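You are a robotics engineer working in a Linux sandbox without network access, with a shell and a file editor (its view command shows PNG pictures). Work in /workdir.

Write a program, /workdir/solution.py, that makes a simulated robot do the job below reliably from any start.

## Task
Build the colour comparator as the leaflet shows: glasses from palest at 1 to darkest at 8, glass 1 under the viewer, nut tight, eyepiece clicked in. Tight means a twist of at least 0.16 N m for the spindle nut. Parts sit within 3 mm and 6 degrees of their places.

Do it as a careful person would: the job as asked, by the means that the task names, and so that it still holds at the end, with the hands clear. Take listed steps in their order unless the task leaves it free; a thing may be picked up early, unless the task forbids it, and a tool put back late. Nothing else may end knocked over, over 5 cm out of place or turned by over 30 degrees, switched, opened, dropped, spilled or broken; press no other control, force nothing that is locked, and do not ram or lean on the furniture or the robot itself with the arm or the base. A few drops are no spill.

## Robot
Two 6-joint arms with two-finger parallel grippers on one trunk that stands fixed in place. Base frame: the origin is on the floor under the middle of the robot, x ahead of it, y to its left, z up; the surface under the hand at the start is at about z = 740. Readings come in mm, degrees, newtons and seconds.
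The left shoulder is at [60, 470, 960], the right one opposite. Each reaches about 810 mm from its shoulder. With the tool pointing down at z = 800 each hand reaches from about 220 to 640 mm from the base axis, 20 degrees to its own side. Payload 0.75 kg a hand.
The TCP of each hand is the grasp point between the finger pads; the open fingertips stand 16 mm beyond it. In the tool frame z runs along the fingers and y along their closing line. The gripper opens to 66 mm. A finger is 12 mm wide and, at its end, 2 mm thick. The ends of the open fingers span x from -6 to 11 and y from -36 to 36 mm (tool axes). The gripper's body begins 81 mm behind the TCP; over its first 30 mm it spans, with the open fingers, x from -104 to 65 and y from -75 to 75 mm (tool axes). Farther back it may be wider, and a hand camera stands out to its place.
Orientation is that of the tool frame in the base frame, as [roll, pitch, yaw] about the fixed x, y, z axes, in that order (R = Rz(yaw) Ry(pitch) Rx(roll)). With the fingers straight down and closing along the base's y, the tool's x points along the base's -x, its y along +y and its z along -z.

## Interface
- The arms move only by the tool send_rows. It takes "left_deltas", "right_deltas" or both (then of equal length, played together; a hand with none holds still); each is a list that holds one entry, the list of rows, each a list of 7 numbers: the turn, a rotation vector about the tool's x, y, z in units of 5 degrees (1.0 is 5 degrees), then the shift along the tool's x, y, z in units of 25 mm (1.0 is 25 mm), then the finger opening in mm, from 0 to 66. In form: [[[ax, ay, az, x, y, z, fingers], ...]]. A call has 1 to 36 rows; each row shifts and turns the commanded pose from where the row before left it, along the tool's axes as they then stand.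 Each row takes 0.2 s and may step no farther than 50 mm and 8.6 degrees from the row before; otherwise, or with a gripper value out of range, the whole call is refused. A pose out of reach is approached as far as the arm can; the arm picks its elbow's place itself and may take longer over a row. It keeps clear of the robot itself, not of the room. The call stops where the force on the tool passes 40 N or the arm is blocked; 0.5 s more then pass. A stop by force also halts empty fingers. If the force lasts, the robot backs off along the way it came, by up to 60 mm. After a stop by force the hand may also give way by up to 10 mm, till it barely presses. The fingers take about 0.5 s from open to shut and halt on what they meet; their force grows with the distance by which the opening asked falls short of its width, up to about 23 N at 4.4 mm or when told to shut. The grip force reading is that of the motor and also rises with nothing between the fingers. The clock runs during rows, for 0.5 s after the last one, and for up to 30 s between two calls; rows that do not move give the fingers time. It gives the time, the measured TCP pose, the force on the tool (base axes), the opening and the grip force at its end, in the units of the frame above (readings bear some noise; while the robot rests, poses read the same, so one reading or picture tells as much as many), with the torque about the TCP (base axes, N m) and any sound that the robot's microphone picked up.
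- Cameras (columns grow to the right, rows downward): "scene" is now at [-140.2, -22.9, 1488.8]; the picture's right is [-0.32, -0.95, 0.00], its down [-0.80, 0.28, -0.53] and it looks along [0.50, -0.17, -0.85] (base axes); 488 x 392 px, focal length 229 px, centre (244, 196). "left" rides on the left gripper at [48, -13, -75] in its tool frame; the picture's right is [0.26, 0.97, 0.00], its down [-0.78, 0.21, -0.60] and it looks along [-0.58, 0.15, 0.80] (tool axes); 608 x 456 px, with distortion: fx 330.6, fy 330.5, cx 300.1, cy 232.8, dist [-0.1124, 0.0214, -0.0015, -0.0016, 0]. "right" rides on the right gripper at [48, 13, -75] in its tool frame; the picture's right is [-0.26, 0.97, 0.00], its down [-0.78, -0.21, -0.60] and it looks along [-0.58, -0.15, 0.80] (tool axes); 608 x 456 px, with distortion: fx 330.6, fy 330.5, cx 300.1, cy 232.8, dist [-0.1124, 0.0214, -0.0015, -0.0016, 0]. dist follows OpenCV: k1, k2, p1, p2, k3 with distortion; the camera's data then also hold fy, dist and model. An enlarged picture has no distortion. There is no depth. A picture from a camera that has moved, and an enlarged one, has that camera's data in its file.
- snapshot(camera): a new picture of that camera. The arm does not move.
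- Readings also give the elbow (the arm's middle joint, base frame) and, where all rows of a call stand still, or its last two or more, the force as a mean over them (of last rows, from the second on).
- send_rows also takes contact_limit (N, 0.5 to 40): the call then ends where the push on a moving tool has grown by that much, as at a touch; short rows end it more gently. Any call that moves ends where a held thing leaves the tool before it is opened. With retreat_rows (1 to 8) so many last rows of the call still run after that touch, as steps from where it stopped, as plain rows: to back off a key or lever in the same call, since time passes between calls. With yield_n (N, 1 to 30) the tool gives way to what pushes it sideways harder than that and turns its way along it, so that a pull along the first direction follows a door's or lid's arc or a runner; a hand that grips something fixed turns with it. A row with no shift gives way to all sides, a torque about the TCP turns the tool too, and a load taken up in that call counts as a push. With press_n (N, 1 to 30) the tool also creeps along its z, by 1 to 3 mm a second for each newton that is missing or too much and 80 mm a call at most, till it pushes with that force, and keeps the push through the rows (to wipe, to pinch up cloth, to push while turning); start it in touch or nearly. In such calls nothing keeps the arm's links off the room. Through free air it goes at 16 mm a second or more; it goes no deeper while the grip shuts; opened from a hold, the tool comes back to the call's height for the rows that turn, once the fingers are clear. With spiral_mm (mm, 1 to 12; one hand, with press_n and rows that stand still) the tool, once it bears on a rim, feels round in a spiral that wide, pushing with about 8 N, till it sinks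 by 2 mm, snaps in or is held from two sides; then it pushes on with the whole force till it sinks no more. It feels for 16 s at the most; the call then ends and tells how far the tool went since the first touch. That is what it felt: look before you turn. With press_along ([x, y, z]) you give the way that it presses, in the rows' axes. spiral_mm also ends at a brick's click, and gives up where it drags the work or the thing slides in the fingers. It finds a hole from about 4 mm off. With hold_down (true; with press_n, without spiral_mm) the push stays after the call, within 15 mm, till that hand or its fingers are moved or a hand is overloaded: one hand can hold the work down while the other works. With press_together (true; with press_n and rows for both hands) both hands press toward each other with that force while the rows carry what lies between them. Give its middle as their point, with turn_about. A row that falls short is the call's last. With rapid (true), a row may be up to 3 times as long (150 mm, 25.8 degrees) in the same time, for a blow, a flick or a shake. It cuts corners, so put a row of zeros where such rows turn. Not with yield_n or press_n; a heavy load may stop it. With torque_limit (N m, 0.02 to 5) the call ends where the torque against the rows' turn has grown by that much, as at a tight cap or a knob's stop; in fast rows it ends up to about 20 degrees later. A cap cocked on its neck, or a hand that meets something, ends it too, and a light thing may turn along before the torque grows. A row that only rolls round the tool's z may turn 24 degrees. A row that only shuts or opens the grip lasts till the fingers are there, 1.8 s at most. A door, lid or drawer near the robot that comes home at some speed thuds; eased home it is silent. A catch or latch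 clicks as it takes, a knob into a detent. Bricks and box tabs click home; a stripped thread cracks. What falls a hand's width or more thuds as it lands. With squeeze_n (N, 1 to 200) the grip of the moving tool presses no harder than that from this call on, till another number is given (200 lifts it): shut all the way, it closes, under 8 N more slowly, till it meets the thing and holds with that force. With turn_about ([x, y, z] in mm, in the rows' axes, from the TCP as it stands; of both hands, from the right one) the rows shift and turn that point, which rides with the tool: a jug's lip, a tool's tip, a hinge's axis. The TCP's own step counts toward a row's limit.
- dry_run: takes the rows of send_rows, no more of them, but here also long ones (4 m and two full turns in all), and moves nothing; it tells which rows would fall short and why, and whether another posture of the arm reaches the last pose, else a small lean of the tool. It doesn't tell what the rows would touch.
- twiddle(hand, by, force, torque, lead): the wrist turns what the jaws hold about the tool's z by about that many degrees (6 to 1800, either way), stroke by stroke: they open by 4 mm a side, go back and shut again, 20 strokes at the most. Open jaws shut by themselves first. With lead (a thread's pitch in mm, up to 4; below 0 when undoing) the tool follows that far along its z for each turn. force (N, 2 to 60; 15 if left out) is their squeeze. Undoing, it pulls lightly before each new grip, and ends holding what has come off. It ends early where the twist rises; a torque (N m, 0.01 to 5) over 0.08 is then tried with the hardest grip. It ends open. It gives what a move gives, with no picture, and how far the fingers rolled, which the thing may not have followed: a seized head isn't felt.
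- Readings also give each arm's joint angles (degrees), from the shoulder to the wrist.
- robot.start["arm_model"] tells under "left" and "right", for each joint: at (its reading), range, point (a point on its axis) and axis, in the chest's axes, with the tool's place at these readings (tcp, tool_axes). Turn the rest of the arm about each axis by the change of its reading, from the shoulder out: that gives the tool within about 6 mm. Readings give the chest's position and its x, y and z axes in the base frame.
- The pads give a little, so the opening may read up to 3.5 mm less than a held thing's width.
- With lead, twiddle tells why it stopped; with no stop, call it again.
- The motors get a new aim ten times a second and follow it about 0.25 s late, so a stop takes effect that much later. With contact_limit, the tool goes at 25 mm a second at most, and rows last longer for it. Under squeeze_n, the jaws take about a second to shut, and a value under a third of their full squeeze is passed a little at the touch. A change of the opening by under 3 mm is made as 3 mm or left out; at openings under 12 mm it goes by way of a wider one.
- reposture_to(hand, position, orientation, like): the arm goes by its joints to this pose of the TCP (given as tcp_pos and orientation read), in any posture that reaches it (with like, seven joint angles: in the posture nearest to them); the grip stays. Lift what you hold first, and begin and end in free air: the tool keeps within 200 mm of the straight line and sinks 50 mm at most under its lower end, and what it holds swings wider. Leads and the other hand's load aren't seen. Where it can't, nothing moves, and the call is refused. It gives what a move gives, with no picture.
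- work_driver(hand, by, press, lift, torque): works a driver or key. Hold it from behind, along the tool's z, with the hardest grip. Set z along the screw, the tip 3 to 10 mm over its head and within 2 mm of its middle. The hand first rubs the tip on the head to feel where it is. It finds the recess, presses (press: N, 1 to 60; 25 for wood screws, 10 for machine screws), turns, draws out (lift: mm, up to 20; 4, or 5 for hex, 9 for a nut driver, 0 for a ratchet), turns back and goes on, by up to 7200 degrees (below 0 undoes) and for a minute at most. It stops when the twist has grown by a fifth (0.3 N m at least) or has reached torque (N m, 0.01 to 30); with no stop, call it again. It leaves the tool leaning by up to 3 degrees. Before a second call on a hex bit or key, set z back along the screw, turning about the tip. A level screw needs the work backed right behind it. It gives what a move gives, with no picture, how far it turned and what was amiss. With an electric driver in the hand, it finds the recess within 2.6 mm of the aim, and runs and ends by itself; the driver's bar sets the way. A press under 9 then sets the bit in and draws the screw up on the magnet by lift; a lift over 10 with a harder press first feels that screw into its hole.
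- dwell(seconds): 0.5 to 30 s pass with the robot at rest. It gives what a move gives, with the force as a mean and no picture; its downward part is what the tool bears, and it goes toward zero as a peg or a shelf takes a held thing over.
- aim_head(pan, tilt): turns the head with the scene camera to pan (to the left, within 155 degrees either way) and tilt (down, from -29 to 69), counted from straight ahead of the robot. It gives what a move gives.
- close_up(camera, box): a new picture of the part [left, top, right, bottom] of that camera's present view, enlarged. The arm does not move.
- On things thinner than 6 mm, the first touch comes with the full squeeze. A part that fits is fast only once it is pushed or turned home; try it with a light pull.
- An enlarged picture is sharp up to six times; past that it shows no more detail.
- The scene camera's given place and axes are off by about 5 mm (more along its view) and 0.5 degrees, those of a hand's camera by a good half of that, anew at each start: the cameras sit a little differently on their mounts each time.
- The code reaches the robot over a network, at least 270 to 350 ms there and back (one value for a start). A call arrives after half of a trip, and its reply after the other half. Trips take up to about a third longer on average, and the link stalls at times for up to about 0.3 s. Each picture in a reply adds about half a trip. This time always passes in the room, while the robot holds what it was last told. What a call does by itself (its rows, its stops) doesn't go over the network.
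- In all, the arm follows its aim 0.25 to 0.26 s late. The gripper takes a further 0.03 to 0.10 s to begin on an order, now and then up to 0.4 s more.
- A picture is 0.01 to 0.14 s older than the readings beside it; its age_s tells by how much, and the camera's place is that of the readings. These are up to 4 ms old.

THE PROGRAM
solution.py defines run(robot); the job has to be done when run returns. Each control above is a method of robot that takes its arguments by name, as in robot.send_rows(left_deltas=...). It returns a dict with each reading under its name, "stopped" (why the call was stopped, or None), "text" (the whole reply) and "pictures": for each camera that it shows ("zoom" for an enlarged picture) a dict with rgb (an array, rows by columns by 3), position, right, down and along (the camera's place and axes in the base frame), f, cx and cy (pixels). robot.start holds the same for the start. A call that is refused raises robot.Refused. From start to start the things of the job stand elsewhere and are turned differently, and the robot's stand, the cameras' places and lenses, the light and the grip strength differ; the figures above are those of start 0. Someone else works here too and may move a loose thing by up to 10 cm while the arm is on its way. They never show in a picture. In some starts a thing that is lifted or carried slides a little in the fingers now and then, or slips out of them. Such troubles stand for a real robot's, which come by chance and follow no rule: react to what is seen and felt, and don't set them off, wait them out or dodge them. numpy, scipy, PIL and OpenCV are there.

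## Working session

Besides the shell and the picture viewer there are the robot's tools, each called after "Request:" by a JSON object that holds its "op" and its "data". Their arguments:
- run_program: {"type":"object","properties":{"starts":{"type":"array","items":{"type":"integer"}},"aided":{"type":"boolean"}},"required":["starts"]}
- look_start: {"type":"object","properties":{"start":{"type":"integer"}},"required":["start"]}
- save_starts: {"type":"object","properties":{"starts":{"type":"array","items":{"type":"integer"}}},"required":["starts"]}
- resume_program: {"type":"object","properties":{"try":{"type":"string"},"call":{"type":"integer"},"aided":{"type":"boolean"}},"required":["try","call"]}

Start 0 reads:
clock: 0.0
left_tcp_pos: [282.3, 66.1, 1061.7]
left_orientation: [179.4, -0.3, -180.0]
left_contact_force: [0.6, -0.5, 0.7]
left_moment: [0.04, 0.06, 0.02]
left_width: 66.0
left_finger_force: 0.0
left_joint angles: [61.2, 21.9, 0.0, 59.5, 0.1, 99.3, 61.1]
left_elbow: [141.0, 323.9, 1216.2]
right_tcp_pos: [386.7, -280.0, 1002.3]
right_orientation: [-179.8, -0.5, -179.9]
right_contact_force: [0.0, 0.7, 0.4]
right_moment: [0.0, 0.03, -0.03]
right_width: 66.0
right_finger_force: 0.1
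right_joint angles: [30.1, 4.8, 0.0, 95.2, 0.1, 80.6, 30.0]
right_elbow: [132.9, -428.2, 1254.2]
chest position: [-0.1, 0.1, 959.9]
chest axes: [[1.0, 0.0, 0.0], [0.0, 1.0, 0.0], [0.0, 0.0, 1.0]]
head pan, tilt: [-18.9, 58.2]
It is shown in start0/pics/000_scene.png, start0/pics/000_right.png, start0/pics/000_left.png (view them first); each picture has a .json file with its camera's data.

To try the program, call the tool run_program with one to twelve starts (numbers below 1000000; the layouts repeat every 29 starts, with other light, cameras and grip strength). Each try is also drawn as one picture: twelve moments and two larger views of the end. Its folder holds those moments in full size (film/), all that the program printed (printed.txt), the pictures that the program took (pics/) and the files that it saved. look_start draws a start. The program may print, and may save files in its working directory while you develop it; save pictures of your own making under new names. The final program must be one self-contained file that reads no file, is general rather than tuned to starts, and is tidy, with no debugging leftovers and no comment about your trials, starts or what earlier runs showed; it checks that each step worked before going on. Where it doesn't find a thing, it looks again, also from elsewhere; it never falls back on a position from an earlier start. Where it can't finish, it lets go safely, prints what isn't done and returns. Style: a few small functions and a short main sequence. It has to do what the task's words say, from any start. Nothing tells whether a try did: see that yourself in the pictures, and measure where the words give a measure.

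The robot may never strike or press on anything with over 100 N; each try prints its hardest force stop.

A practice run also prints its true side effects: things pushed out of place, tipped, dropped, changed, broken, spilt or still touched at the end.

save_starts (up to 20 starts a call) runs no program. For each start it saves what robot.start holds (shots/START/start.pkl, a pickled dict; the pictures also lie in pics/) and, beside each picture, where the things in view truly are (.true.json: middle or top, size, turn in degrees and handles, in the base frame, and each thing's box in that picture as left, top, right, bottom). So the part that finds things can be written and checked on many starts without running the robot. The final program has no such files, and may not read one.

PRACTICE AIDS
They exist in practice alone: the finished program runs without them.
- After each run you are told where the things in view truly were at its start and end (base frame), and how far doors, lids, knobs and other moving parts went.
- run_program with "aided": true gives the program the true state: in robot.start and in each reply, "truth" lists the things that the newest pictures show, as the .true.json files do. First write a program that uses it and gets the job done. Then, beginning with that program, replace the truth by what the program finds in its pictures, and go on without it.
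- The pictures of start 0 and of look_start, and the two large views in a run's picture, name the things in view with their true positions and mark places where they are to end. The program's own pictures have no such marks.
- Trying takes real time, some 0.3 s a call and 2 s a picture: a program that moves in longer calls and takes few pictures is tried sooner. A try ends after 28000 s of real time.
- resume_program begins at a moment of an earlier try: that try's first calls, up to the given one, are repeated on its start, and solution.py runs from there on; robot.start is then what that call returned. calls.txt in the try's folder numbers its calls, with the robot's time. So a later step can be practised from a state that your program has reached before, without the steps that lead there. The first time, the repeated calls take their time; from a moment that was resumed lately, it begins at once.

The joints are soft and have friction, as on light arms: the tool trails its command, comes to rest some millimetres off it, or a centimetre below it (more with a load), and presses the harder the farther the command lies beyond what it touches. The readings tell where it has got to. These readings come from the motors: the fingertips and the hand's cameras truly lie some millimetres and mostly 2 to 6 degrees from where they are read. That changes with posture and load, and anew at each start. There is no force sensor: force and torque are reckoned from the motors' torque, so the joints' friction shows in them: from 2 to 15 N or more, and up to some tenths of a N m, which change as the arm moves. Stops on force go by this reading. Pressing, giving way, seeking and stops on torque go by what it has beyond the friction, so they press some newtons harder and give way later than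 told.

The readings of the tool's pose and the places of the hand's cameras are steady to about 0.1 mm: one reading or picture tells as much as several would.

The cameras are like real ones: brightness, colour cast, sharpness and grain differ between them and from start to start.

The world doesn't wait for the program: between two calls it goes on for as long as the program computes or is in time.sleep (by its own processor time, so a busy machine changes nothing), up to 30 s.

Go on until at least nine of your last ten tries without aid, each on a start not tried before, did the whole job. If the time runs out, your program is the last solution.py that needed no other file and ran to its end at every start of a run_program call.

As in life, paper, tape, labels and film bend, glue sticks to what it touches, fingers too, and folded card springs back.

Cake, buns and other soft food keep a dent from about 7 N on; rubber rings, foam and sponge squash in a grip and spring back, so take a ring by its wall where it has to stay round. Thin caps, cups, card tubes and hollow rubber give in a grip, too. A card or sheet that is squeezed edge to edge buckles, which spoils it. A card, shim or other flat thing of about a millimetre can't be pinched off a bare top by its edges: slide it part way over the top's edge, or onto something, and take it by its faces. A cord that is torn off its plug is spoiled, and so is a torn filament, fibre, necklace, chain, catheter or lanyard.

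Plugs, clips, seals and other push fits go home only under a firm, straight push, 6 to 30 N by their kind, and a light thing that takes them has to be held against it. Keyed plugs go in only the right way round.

```bash
cd /workdir; ls -laR . | head -50; for f in start0/pics/*.json; do echo $f; cat $f; echo; done; nproc; free -g; python3 -V; pip list 2>/dev/null
```

```text
.:
total 16
drwxr-xr-x  4 agent agent 4096 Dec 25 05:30 .
drwxr-xr-x 22 root  root  4096 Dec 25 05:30 ..
drwxr-xr-x  2 agent agent 4096 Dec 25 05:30 pics
drwxr-xr-x  3 agent agent 4096 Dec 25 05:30 start0

./pics:
total 8
drwxr-xr-x 2 agent agent 4096 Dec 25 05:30 .
drwxr-xr-x 4 agent agent 4096 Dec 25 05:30 ..

./start0:
total 12
drwxr-xr-x 3 agent agent 4096 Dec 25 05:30 .
drwxr-xr-x 4 agent agent 4096 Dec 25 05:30 ..
drwxr-xr-x 2 agent agent 4096 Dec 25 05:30 pics

./start0/pics:
total 1044
drwxr-xr-x 2 agent agent   4096 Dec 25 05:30 .
drwxr-xr-x 3 agent agent   4096 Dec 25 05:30 ..
-rw-r--r-- 1 agent agent    274 Jan  1  1970 000_left.json
-rw-r--r-- 1 agent agent 382593 Jan  1  1970 000_left.png
-rw-r--r-- 1 agent agent    278 Jan  1  1970 000_right.json
-rw-r--r-- 1 agent agent 363093 Jan  1  1970 000_right.png
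-rw-r--r-- 1 agent agent    197 Jan  1  1970 000_scene.json
-rw-r--r-- 1 agent agent 298476 Jan  1  1970 000_scene.png
start0/pics/000_left.json
{"position": [234.4, 52.3, 1136.7], "right": [-0.2558, 0.9666, 0.011], "down": [0.7799, 0.1997, 0.5932], "along": [0.5713, 0.1604, -0.8049], "f": 330.6, "cx": 300.1, "cy": 232.8, "fy": 330.5, "dist": [-0.1124, 0.0214, -0.0015, -0.0016, 0], "model": "radial", "age_s": 0.047}
start0/pics/000_right.json
{"position": [339.3, -266.3, 1077.7], "right": [0.254, 0.9672, -0.0058], "down": [0.7816, -0.2017, 0.5903], "along": [0.5697, -0.1544, -0.8072], "f": 330.6, "cx": 300.1, "cy": 232.8, "fy": 330.5, "dist": [-0.1124, 0.0214, -0.0015, -0.0016, 0], "model": "radial", "age_s": 0.053}
start0/pics/000_scene.json
{"position": [-140.2, -22.9, 1488.8], "right": [-0.3246, -0.9459, 0.0], "down": [-0.8035, 0.2757, -0.5276], "along": [0.499, -0.1713, -0.8495], "f": 229.4, "cx": 244.0, "cy": 196.0, "age_s": 0.031}
2
               total        used        free      shared  buff/cache   available
Mem:               3           0           3           0           0           3
Swap:              0           0           0
Python 3.13.15
```

View /workdir/start0/pics/000_scene.png

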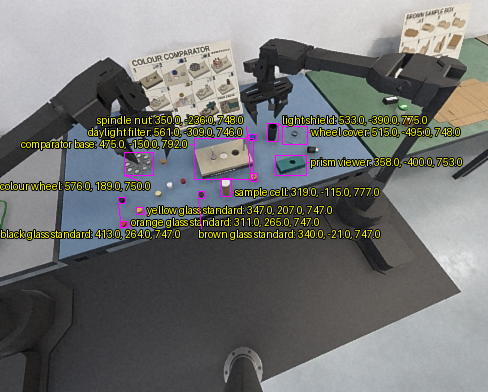

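View /workdir/start0/pics/000_right.png

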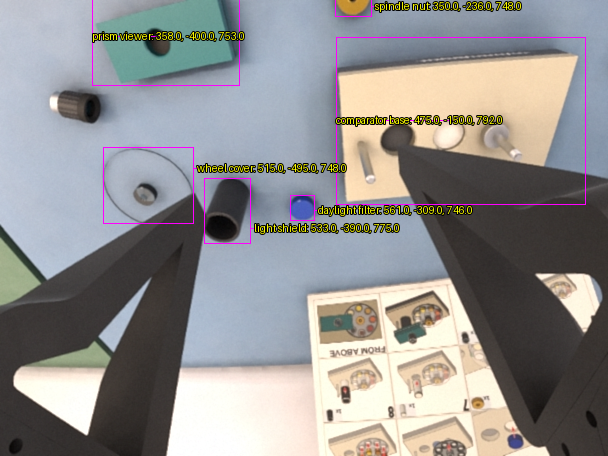

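View /workdir/start0/pics/000_left.png

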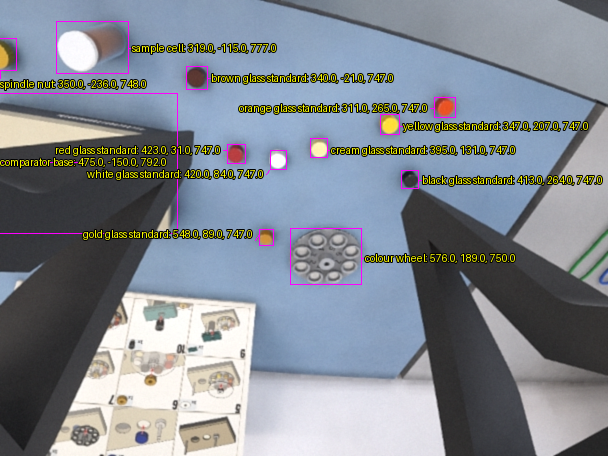

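Request:
{"op": "save_starts", "data": {"starts": [0,1,2,3,4,5,6,7,8,9,10,11,12,13,14,15,16,17,18,19]}}

```text
shots/0: start.pkl, pics/000_scene.true.json, pics/000_right.true.json, pics/000_left.true.json
shots/1: start.pkl, pics/000_scene.true.json, pics/000_right.true.json, pics/000_left.true.json
shots/2: start.pkl, pics/000_scene.true.json, pics/000_right.true.json, pics/000_left.true.json
shots/3: start.pkl, pics/000_scene.true.json, pics/000_right.true.json, pics/000_left.true.json
shots/4: start.pkl, pics/000_scene.true.json, pics/000_right.true.json, pics/000_left.true.json
shots/5: start.pkl, pics/000_scene.true.json, pics/000_right.true.json, pics/000_left.true.json
shots/6: start.pkl, pics/000_scene.true.json, pics/000_right.true.json, pics/000_left.true.json
shots/7: start.pkl, pics/000_scene.true.json, pics/000_right.true.json, pics/000_left.true.json
shots/8: start.pkl, pics/000_scene.true.json, pics/000_right.true.json, pics/000_left.true.json
shots/9: start.pkl, pics/000_scene.true.json, pics/000_right.true.json, pics/000_left.true.json
shots/10: start.pkl, pics/000_scene.true.json, pics/000_right.true.json, pics/000_left.true.json
shots/11: start.pkl, pics/000_scene.true.json, pics/000_right.true.json, pics/000_left.true.json
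shots/12: start.pkl, pics/000_scene.true.json, pics/000_right.true.json, pics/000_left.true.json
shots/13: start.pkl, pics/000_scene.true.json, pics/000_right.true.json, pics/000_left.true.json
shots/14: start.pkl, pics/000_scene.true.json, pics/000_right.true.json, pics/000_left.true.json
shots/15: start.pkl, pics/000_scene.true.json, pics/000_right.true.json, pics/000_left.true.json
shots/16: start.pkl, pics/000_scene.true.json, pics/000_right.true.json, pics/000_left.true.json
shots/17: start.pkl, pics/000_scene.true.json, pics/000_right.true.json, pics/000_left.true.json
shots/18: start.pkl, pics/000_scene.true.json, pics/000_right.true.json, pics/000_left.true.json
shots/19: start.pkl, pics/000_scene.true.json, pics/000_right.true.json, pics/000_left.true.json
```

```bash
cd /workdir; cat > solution.py <<'EOF'
import numpy as np, pickle
def run(robot):
    s = robot.start
    print({k:(v if k not in('pictures',) else list(v)) for k,v in s.items()})
    print([m for m in dir(robot) if not m.startswith('__')])
    r = robot.close_up(camera="scene", box=[120,35,250,125])
    print(r['text'])
    r = robot.close_up(camera="scene", box=[125,38,200,95])
    r = robot.close_up(camera="scene", box=[170,38,245,95])
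    r = robot.close_up(camera="scene", box=[140,70,215,127])
    r = robot.close_up(camera="scene", box=[180,70,255,127])
    r = robot.close_up(camera="scene", box=[180,120,280,200])
    r = robot.close_up(camera="scene", box=[250,110,350,190])
    r = robot.close_up(camera="scene", box=[100,140,220,236])
    print({k:(v if k!='rgb' else v.shape) for k,v in r['pictures']['zoom'].items()})
EOF
```

```text
(no output)
```

Request:
{"op": "run_program", "data": {"starts": [0], "aided": true}}

```text
start 0: the program ran to its end; ended at 4 s after 8 calls; force stops 0; side effects: none; picture: runs/002_start0/film.png
truly, at the start (base frame, mm): comparator base middle [475.0, -150.0, 792.0], turned -91.0 degrees; daylight filter middle [561.0, -309.0, 746.0], turned -147.0 degrees; colour wheel middle [576.0, 189.0, 750.0], turned -11.0 degrees; white glass standard middle [420.0, 84.0, 747.0], turned -101.0 degrees; cream glass standard middle [395.0, 131.0, 747.0], turned 144.0 degrees; yellow glass standard middle [347.0, 207.0, 747.0], turned 98.0 degrees; gold glass standard middle [548.0, 89.0, 747.0], turned -7.0 degrees; orange glass standard middle [311.0, 265.0, 747.0], turned -155.0 degrees; red glass standard middle [423.0, 31.0, 747.0], turned 32.0 degrees; brown glass standard middle [340.0, -21.0, 747.0], turned -164.0 degrees; black glass standard middle [413.0, 264.0, 747.0], turned -106.0 degrees; wheel cover middle [515.0, -495.0, 748.0], turned 86.0 degrees; sample cell middle [319.0, -115.0, 777.0], turned 134.0 degrees; light shield middle [533.0, -390.0, 775.0], turned 163.0 degrees; prism viewer middle [358.0, -400.0, 753.0], turned 91.0 degrees; spindle nut middle [350.0, -236.0, 748.0], turned -151.0 degrees
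truly, at the end (base frame, mm): comparator base middle [475.0, -150.0, 792.0], turned -91.0 degrees; daylight filter middle [561.0, -309.0, 746.0], turned -147.0 degrees; colour wheel middle [576.0, 189.0, 750.0], turned -11.0 degrees; white glass standard middle [420.0, 84.0, 747.0], turned -101.0 degrees; cream glass standard middle [395.0, 131.0, 747.0], turned 144.0 degrees; yellow glass standard middle [347.0, 207.0, 747.0], turned 98.0 degrees; gold glass standard middle [548.0, 89.0, 747.0], turned -7.0 degrees; orange glass standard middle [311.0, 265.0, 747.0], turned -155.0 degrees; red glass standard middle [423.0, 31.0, 747.0], turned 32.0 degrees; brown glass standard middle [340.0, -21.0, 747.0], turned -164.0 degrees; black glass standard middle [413.0, 264.0, 747.0], turned -106.0 degrees; wheel cover middle [515.0, -495.0, 748.0], turned 86.0 degrees; sample cell middle [319.0, -115.0, 777.0], turned 134.0 degrees; light shield middle [533.0, -390.0, 775.0], turned 163.0 degrees; prism viewer middle [358.0, -400.0, 753.0], turned 91.0 degrees; spindle nut middle [350.0, -236.0, 748.0], turned -151.0 degrees
l cover', 'centre': [515.0, -495.0, 748.0], 'size': [112.0, 112.0, 16.0], 'yaw': 86.0, 'tilt': 0, 'foot_top_z': [740.0, 756.0]}, {'name': 'sample cell', 'centre': [319.0, -115.0, 777.0], 'size': [33.0, 33.0, 75.0], 'yaw': 134.0, 'tilt': 0, 'foot_top_z': [740.0, 815.0]}, {'name': 'light shield', 'centre': [533.0, -390.0, 775.0], 'size': [41.0, 41.0, 70.0], 'yaw': 163.0, 'tilt': 0, 'foot_top_z': [740.0, 810.0]}, {'name': 'prism viewer', 'centre': [358.0, -400.0, 753.0], 'size': [111.0, 52.0, 26.0], 'yaw': 91.0, 'tilt': 0, 'foot_top_z': [740.0, 766.0]}, {'name': 'spindle nut', 'centre': [350.0, -236.0, 748.0], 'size': [28.0, 28.0, 15.0], 'yaw': -151.0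, 'tilt': 0, 'foot_top_z': [740.0, 755.0]}], 'pictures': ['scene', 'right', 'left'], 'arm_model': {'left': {'at': [61.16, 21.85, 0.0, 59.49, 0.06, 99.33, 61.1], 'range': [[-175.0, 175.0], [-104.0, 70.0], [0.0, 0.0], [2.0, 178.0], [-175.0, 175.0], [-105.0, 126.0], [-175.0, 175.0]], 'point': [[60.0, 470.0, -48.1], [60.0, 470.0, 0.0], [60.0, 470.0, 0.0], [140.5, 323.8, 256.3], [235.9, 150.6, 286.4], [283.6, 64.0, 301.4], [282.9, 65.0, 196.7]], 'axis': [[0.0, 0.0, -1.0], [0.876, 0.4824, 0.0], [0.0, 0.0, 0.0], [0.876, 0.4824, 0.0], [-0.4769, 0.866, -0.1505], [0.876, 0.4822, -0.0011], [0.0067, -0.0098, 0.9999]], 'slides': [False, False, False, False, False, False, False], 'tcp': [282.3, 65.9, 101.7], 'tool_axes': [[-1.0, 0.0003, 0.0059], [0.0004, 1.0, 0.0098], [-0.0059, 0.0098, -0.9999]]}, 'right': {'at': [30.13, 4.75, 0.0, 95.18, 0.09, 80.63, 29.96], 'range': [[-175.0, 175.0], [-104.0, 70.0], [0.0, 0.0], [2.0, 178.0], [-175.0, 175.0], [-105.0, 126.0], [-175.0, 175.0]], 'point': [[60.0, -470.0, -48.0], [60.0, -470.0, 0.0], [60.0, -470.0, 0.0], [132.8, -427.7, 294.0], [303.2, -328.8, 259.5], [388.4, -279.4, 242.3], [387.4, -279.8, 137.5]], 'axis': [[0.0, 0.0, 1.0], [-0.502, 0.8649, 0.0], [0.0, 0.0, 0.0], [-0.502, 0.8649, 0.0], [0.8519, 0.4945, -0.1725], [-0.5018, 0.865, 0.0015], [-0.0092, -0.0036, -1.0]], 'slides': [False, False, False, False, False, False, False], 'tcp': [386.6, -280.1, 42.5], 'tool_axes': [[-1.0, -0.0019, 0.0084], [-0.0019, 1.0, -0.0036], [-0.0084, -0.0036, -1.0]]}}}
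['Refused', '_answer', '_n', 'start']
3.75 times; it has an f, cx and cy of its own
{'position': array([-140.2,  -22.9, 1488.8]), 'right': array([-0.3246, -0.9459,  0.    ]), 'down': array([-0.8035,  0.2757, -0.5276]), 'along': array([ 0.499 , -0.1713, -0.8495]), 'f': 933.0, 'cx': 585.6, 'cy': 228.5, 'age_s': 0.038, 'rgb': (392, 488, 3)}
```

```bash
cd /workdir; ls -R runs | head -50; cat runs/002_start0/printed.txt | head -c 5000; echo; cat runs/002_start0/calls.txt; cat shots/0/pics/000_scene.true.json
```

```text
runs:
002_start0

runs/002_start0:
calls.txt
film
film.png
pics
printed.txt
solution.py

runs/002_start0/film:
00_0s.png
01_0s.png
02_0s.png
03_0s.png
04_0s.png
05_0s.png
06_4s.png
07_4s.png
08_4s.png
09_4s.png
10_4s.png
11_4s.png

runs/002_start0/pics:
000_left.json
000_left.png
000_right.json
000_right.png
000_scene.json
000_scene.png
001_zoom.json
001_zoom.png
002_zoom.json
002_zoom.png
003_zoom.json
003_zoom.png
004_zoom.json
004_zoom.png
005_zoom.json
005_zoom.png
006_zoom.json
006_zoom.png
007_zoom.json
007_zoom.png
008_zoom.json
008_zoom.png
{'stopped': None, 'text': 'clock: 0.0\nleft_tcp_pos: [282.3, 66.1, 1061.7]\nleft_orientation: [179.4, -0.3, -180.0]\nleft_contact_force: [0.6, -0.5, 0.7]\nleft_moment: [0.04, 0.06, 0.02]\nleft_width: 66.0\nleft_finger_force: 0.0\nleft_joint angles: [61.2, 21.9, 0.0, 59.5, 0.1, 99.3, 61.1]\nleft_elbow: [141.0, 323.9, 1216.2]\nright_tcp_pos: [386.7, -280.0, 1002.3]\nright_orientation: [-179.8, -0.5, -179.9]\nright_contact_force: [0.0, 0.7, 0.4]\nright_moment: [0.0, 0.03, -0.03]\nright_width: 66.0\nright_finger_force: 0.1\nright_joint angles: [30.1, 4.8, 0.0, 95.2, 0.1, 80.6, 30.0]\nright_elbow: [132.9, -428.2, 1254.2]\nchest position: [-0.1, 0.1, 959.9]\nchest axes: [[1.0, 0.0, 0.0], [0.0, 1.0, 0.0], [0.0, 0.0, 1.0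]]\nhead pan, tilt: [-18.9, 58.2]', 'clock': 0.0, 'left_tcp_pos': [282.3, 66.1, 1061.7], 'left_orientation': [179.4, -0.3, -180.0], 'left_contact_force': [0.6, -0.5, 0.7], 'left_moment': [0.04, 0.06, 0.02], 'left_width': 66.0, 'left_finger_force': 0.0, 'left_joint angles': [61.2, 21.9, 0.0, 59.5, 0.1, 99.3, 61.1], 'left_elbow': [141.0, 323.9, 1216.2], 'right_tcp_pos': [386.7, -280.0, 1002.3], 'right_orientation': [-179.8, -0.5, -179.9], 'right_contact_force': [0.0, 0.7, 0.4], 'right_moment': [0.0, 0.03, -0.03], 'right_width': 66.0, 'right_finger_force': 0.1, 'right_joint angles': [30.1, 4.8, 0.0, 95.2, 0.1, 80.6, 30.0], 'right_elbow': [132.9, -428.2, 1254.2], 'chest position': [-0.1, 0.1, 959.9], 'chest axes': [[1.0, 0.0, 0.0], [0.0, 1.0, 0.0], [0.0, 0.0, 1.0]], 'head pan, tilt': [-18.9, 58.2], 'truth': [{'name': 'comparator base', 'centre': [475.0, -150.0, 792.0], 'size': [210.0, 132.0, 104.0], 'yaw': -91.0, 'tilt': 0, 'foot_top_z': [740.0, 844.0]}, {'name': 'daylight filter', 'centre': [561.0, -309.0, 746.0], 'size': [30.0, 30.0, 13.0], 'yaw': -147.0, 'tilt': 0, 'foot_top_z': [740.0, 753.0]}, {'name': 'colour wheel', 'centre': [576.0, 189.0, 750.0], 'size': [118.0, 116.0, 19.0], 'yaw': -11.0, 'tilt': 0, 'foot_top_z': [740.0, 759.0]}, {'name': 'white glass standard', 'centre': [420.0, 84.0, 747.0], 'size': [20.0, 20.0, 14.0], 'yaw': -101.0, 'tilt': 0, 'foot_top_z': [740.0, 754.0]}, {'name': 'cream glass standard', 'centre': [395.0, 131.0, 747.0], 'size': [20.0, 20.0, 14.0], 'yaw': 144.0, 'tilt': 0, 'foot_top_z': [740.0, 754.0]}, {'name': 'yellow glass standard', 'centre': [347.0, 207.0, 747.0], 'size': [20.0, 20.0, 14.0], 'yaw': 98.0, 'tilt': 0, 'foot_top_z': [740.0, 754.0]}, {'name': 'gold glass standard', 'centre': [548.0, 89.0, 747.0], 'size': [20.0, 20.0, 14.0], 'yaw':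 -7.0, 'tilt': 0, 'foot_top_z': [740.0, 754.0]}, {'name': 'orange glass standard', 'centre': [311.0, 265.0, 747.0], 'size': [20.0, 20.0, 14.0], 'yaw': -155.0, 'tilt': 0, 'foot_top_z': [740.0, 754.0]}, {'name': 'red glass standard', 'centre': [423.0, 31.0, 747.0], 'size': [20.0, 20.0, 14.0], 'yaw': 32.0, 'tilt': 0, 'foot_top_z': [740.0, 754.0]}, {'name': 'brown glass standard', 'centre': [340.0, -21.0, 747.0], 'size': [20.0, 20.0, 14.0], 'yaw': -164.0, 'tilt': 0, 'foot_top_z': [740.0, 754.0]}, {'name': 'black glass standard', 'centre': [413.0, 264.0, 747.0], 'size': [20.0, 20.0, 14.0], 'yaw': -106.0, 'tilt': 0, 'foot_top_z': [740.0, 754.0]}, {'name': 'wheel cover', 'centre': [515.0, -495.0, 748.0], 'size': [112.0, 112.0, 16.0], 'yaw': 86.0, 'tilt': 0, 'foot_top_z': [740.0, 756.0]}, {'name': 'sample cell', 'centre': [319.0, -115.0, 777.0], 'size': [33.0, 33.0, 75.0], 'yaw': 134.0, 'tilt': 0, 'foot_top_z': [740.0, 815.0]}, {'name': 'light shield', 'centre': [533.0, -390.0, 775.0], 'size': [41.0, 41.0, 70.0], 'yaw': 163.0, 'tilt': 0, 'foot_top_z': [740.0, 810.0]}, {'name': 'prism viewer', 'centre': [358.0, -400.0, 753.0], 'size': [111.0, 52.0, 26.0], 'yaw': 91.0, 'tilt': 0, 'foot_top_z': [740.0, 766.0]}, {'name': 'spindle nut', 'centre': [350.0, -236.0, 748.0], 'size': [28.0, 28.0, 15.0], 'yaw': -151.0, 'tilt': 0, 'foot_top_z': [740.0, 755.0]}], 'pictures': ['scene', 'right', 'left'], 'arm_model': {'left': {'at': [61.16, 21.85, 0.0, 59.49, 0.06, 99.33, 61.1], 'range': [[-175.0, 175.0], [-104.0, 70.0], [0.0, 0.0], [2.0, 178.0], [-175.0, 175.0], [-105.0, 126.0], [-175.0, 175.0]], 'point': [[60.0, 470.0, -48.1], [60.0, 470.0, 0.0], [60.0, 470.0, 0.0], [140.5, 323.8, 256.3], [235.9, 150.6, 286.4], [283.6, 64.0, 301.4], [282.9, 65.0, 196.7]], 'axis': [[0.0, 0.0, -1.0], [0.876, 0.4824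, 0.0], [0.0, 0.0, 0.0], [0.876, 0.4824, 0.0], [-0.4769, 0.866, -0.1505], [0.876, 0.4822, -0.0011], [0.0067, -0.0098, 0.9999]], 'slides': [False, False, False, False, False, False, False], 'tcp': [282.3, 65.9, 101.7], 'tool_axes': [[-1.0, 0.0003, 0.0059], [0.0004, 1.0, 0.0098], [-0.0059, 0.0098, -0.9999]]}, 'right': {'at': [30.13, 4.75, 0.0, 95.18, 0.09, 80.63, 29.96], 'range': [[-175.0, 175.0], [-104.0, 70.0], [0.0, 0.0], [2.0, 178.0], [-175.0, 175.0], [-105.0, 126.0], [-175.0, 175.0]], 'point': [[60.0, -470.0, -48.0], [60.0, -470.0, 0.0], [60.0, -470.0, 0.0], [132.8, -427.7, 294.0], [303.2, -328.8, 259.5], [388.4, -279.4, 242.3], [387.4, -279.8, 137.5]], 'axi
1 0.2 s close_up
2 0.7 s close_up
3 1.1 s close_up
4 1.6 s close_up
5 2.0 s close_up
6 2.5 s close_up
7 3.0 s close_up
8 3.4 s close_up
{"time_s": 0.0, "things": [{"name": "comparator base", "centre": [475.0, -150.0, 792.0], "size": [210.0, 132.0, 104.0], "yaw": -91.0, "tilt": 0, "foot_top_z": [740.0, 844.0], "box": [194, 138, 253, 179]}, {"name": "daylight filter", "centre": [561.0, -309.0, 746.0], "size": [30.0, 30.0, 13.0], "yaw": -147.0, "tilt": 0, "foot_top_z": [740.0, 753.0], "box": [249, 134, 256, 140]}, {"name": "colour wheel", "centre": [576.0, 189.0, 750.0], "size": [118.0, 116.0, 19.0], "yaw": -11.0, "tilt": 0, "foot_top_z": [740.0, 759.0], "box": [124, 152, 153, 175]}, {"name": "white glass standard", "centre": [420.0, 84.0, 747.0], "size": [20.0, 20.0, 14.0], "yaw": -101.0, "tilt": 0, "foot_top_z": [740.0, 754.0]}, {"name": "cream glass standard", "centre": [395.0, 131.0, 747.0], "size": [20.0, 20.0, 14.0], "yaw": 144.0, "tilt": 0, "foot_top_z": [740.0, 754.0]}, {"name": "yellow glass standard", "centre": [347.0, 207.0, 747.0], "size": [20.0, 20.0, 14.0], "yaw": 98.0, "tilt": 0, "foot_top_z": [740.0,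 754.0], "box": [136, 207, 143, 214]}, {"name": "gold glass standard", "centre": [548.0, 89.0, 747.0], "size": [20.0, 20.0, 14.0], "yaw": -7.0, "tilt": 0, "foot_top_z": [740.0, 754.0]}, {"name": "orange glass standard", "centre": [311.0, 265.0, 747.0], "size": [20.0, 20.0, 14.0], "yaw": -155.0, "tilt": 0, "foot_top_z": [740.0, 754.0], "box": [120, 221, 127, 227]}, {"name": "red glass standard", "centre": [423.0, 31.0, 747.0], "size": [20.0, 20.0, 14.0], "yaw": 32.0, "tilt": 0, "foot_top_z": [740.0, 754.0]}, {"name": "brown glass standard", "centre": [340.0, -21.0, 747.0], "size": [20.0, 20.0, 14.0], "yaw": -164.0, "tilt": 0, "foot_top_z": [740.0, 754.0], "box": [198, 191, 204, 198]}, {"name": "black glass standard", "centre": [413.0, 264.0, 747.0], "size": [20.0, 20.0, 14.0], "yaw": -106.0, "tilt": 0, "foot_top_z": [740.0, 754.0], "box": [118, 197, 125, 203]}, {"name": "wheel cover", "centre": [515.0, -495.0, 748.0], "size": [112.0, 112.0, 16.0], "yaw": 86.0, "tilt": 0, "foot_top_z": [740.0, 756.0], "box": [282, 126, 307, 144]}, {"name": "sample cell", "centre": [319.0, -115.0, 777.0], "size": [33.0, 33.0, 75.0], "yaw": 134.0, "tilt": 0, "foot_top_z": [740.0, 815.0], "box": [221, 178, 231, 196]}, {"name": "light shield", "centre": [533.0, -390.0, 775.0], "size": [41.0, 41.0, 70.0], "yaw": 163.0, "tilt": 0, "foot_top_z": [740.0, 810.0], "box": [267, 123, 278, 141]}, {"name": "prism viewer", "centre": [358.0, -400.0, 753.0], "size": [111.0, 52.0, 26.0], "yaw": 91.0, "tilt": 0, "foot_top_z": [740.0, 766.0], "box": [275, 155, 306, 175]}, {"name": "spindle nut", "centre": [350.0, -236.0, 748.0], "size": [28.0, 28.0, 15.0], "yaw": -151.0, "tilt": 0, "foot_top_z": [740.0, 755.0], "box": [250, 173, 257, 181]}]}
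```

```bash
cd /workdir; mkdir -p tmp; cat > montage.py <<'EOF'
import sys, cv2, numpy as np
def montage(files, out, cols=2, scale=1.0, label=True):
    ims=[cv2.imread(f) for f in files]
    h=max(i.shape[0] for i in ims); w=max(i.shape[1] for i in ims)
    rows=(len(ims)+cols-1)//cols
    M=np.zeros((rows*h,cols*w,3),np.uint8)
    for k,i in enumerate(ims):
        i=i.copy()
        if label: cv2.putText(i,'/'.join(files[k].split('/')[-3:]).replace('/pics','').replace('.png',''),(4,14),0,0.45,(0,255,255),1)
        M[(k//cols)*h:(k//cols)*h+i.shape[0],(k%cols)*w:(k%cols)*w+i.shape[1]]=i
    if scale!=1: M=cv2.resize(M,None,fx=scale,fy=scale,interpolation=cv2.INTER_CUBIC if scale>1 else cv2.INTER_AREA)
    cv2.imwrite(out,M)
if __name__=='__main__':
    montage(sys.argv[4:],sys.argv[1],int(sys.argv[2]),float(sys.argv[3]))
EOF
python3 montage.py tmp/m.png 2 1.5 runs/002_start0/pics/00{2,3,4,5}_zoom.png; python3 montage.py tmp/m2.png 2 1.5 runs/002_start0/pics/00{1,6,7,8}_zoom.png
```

```text
(no output)
```

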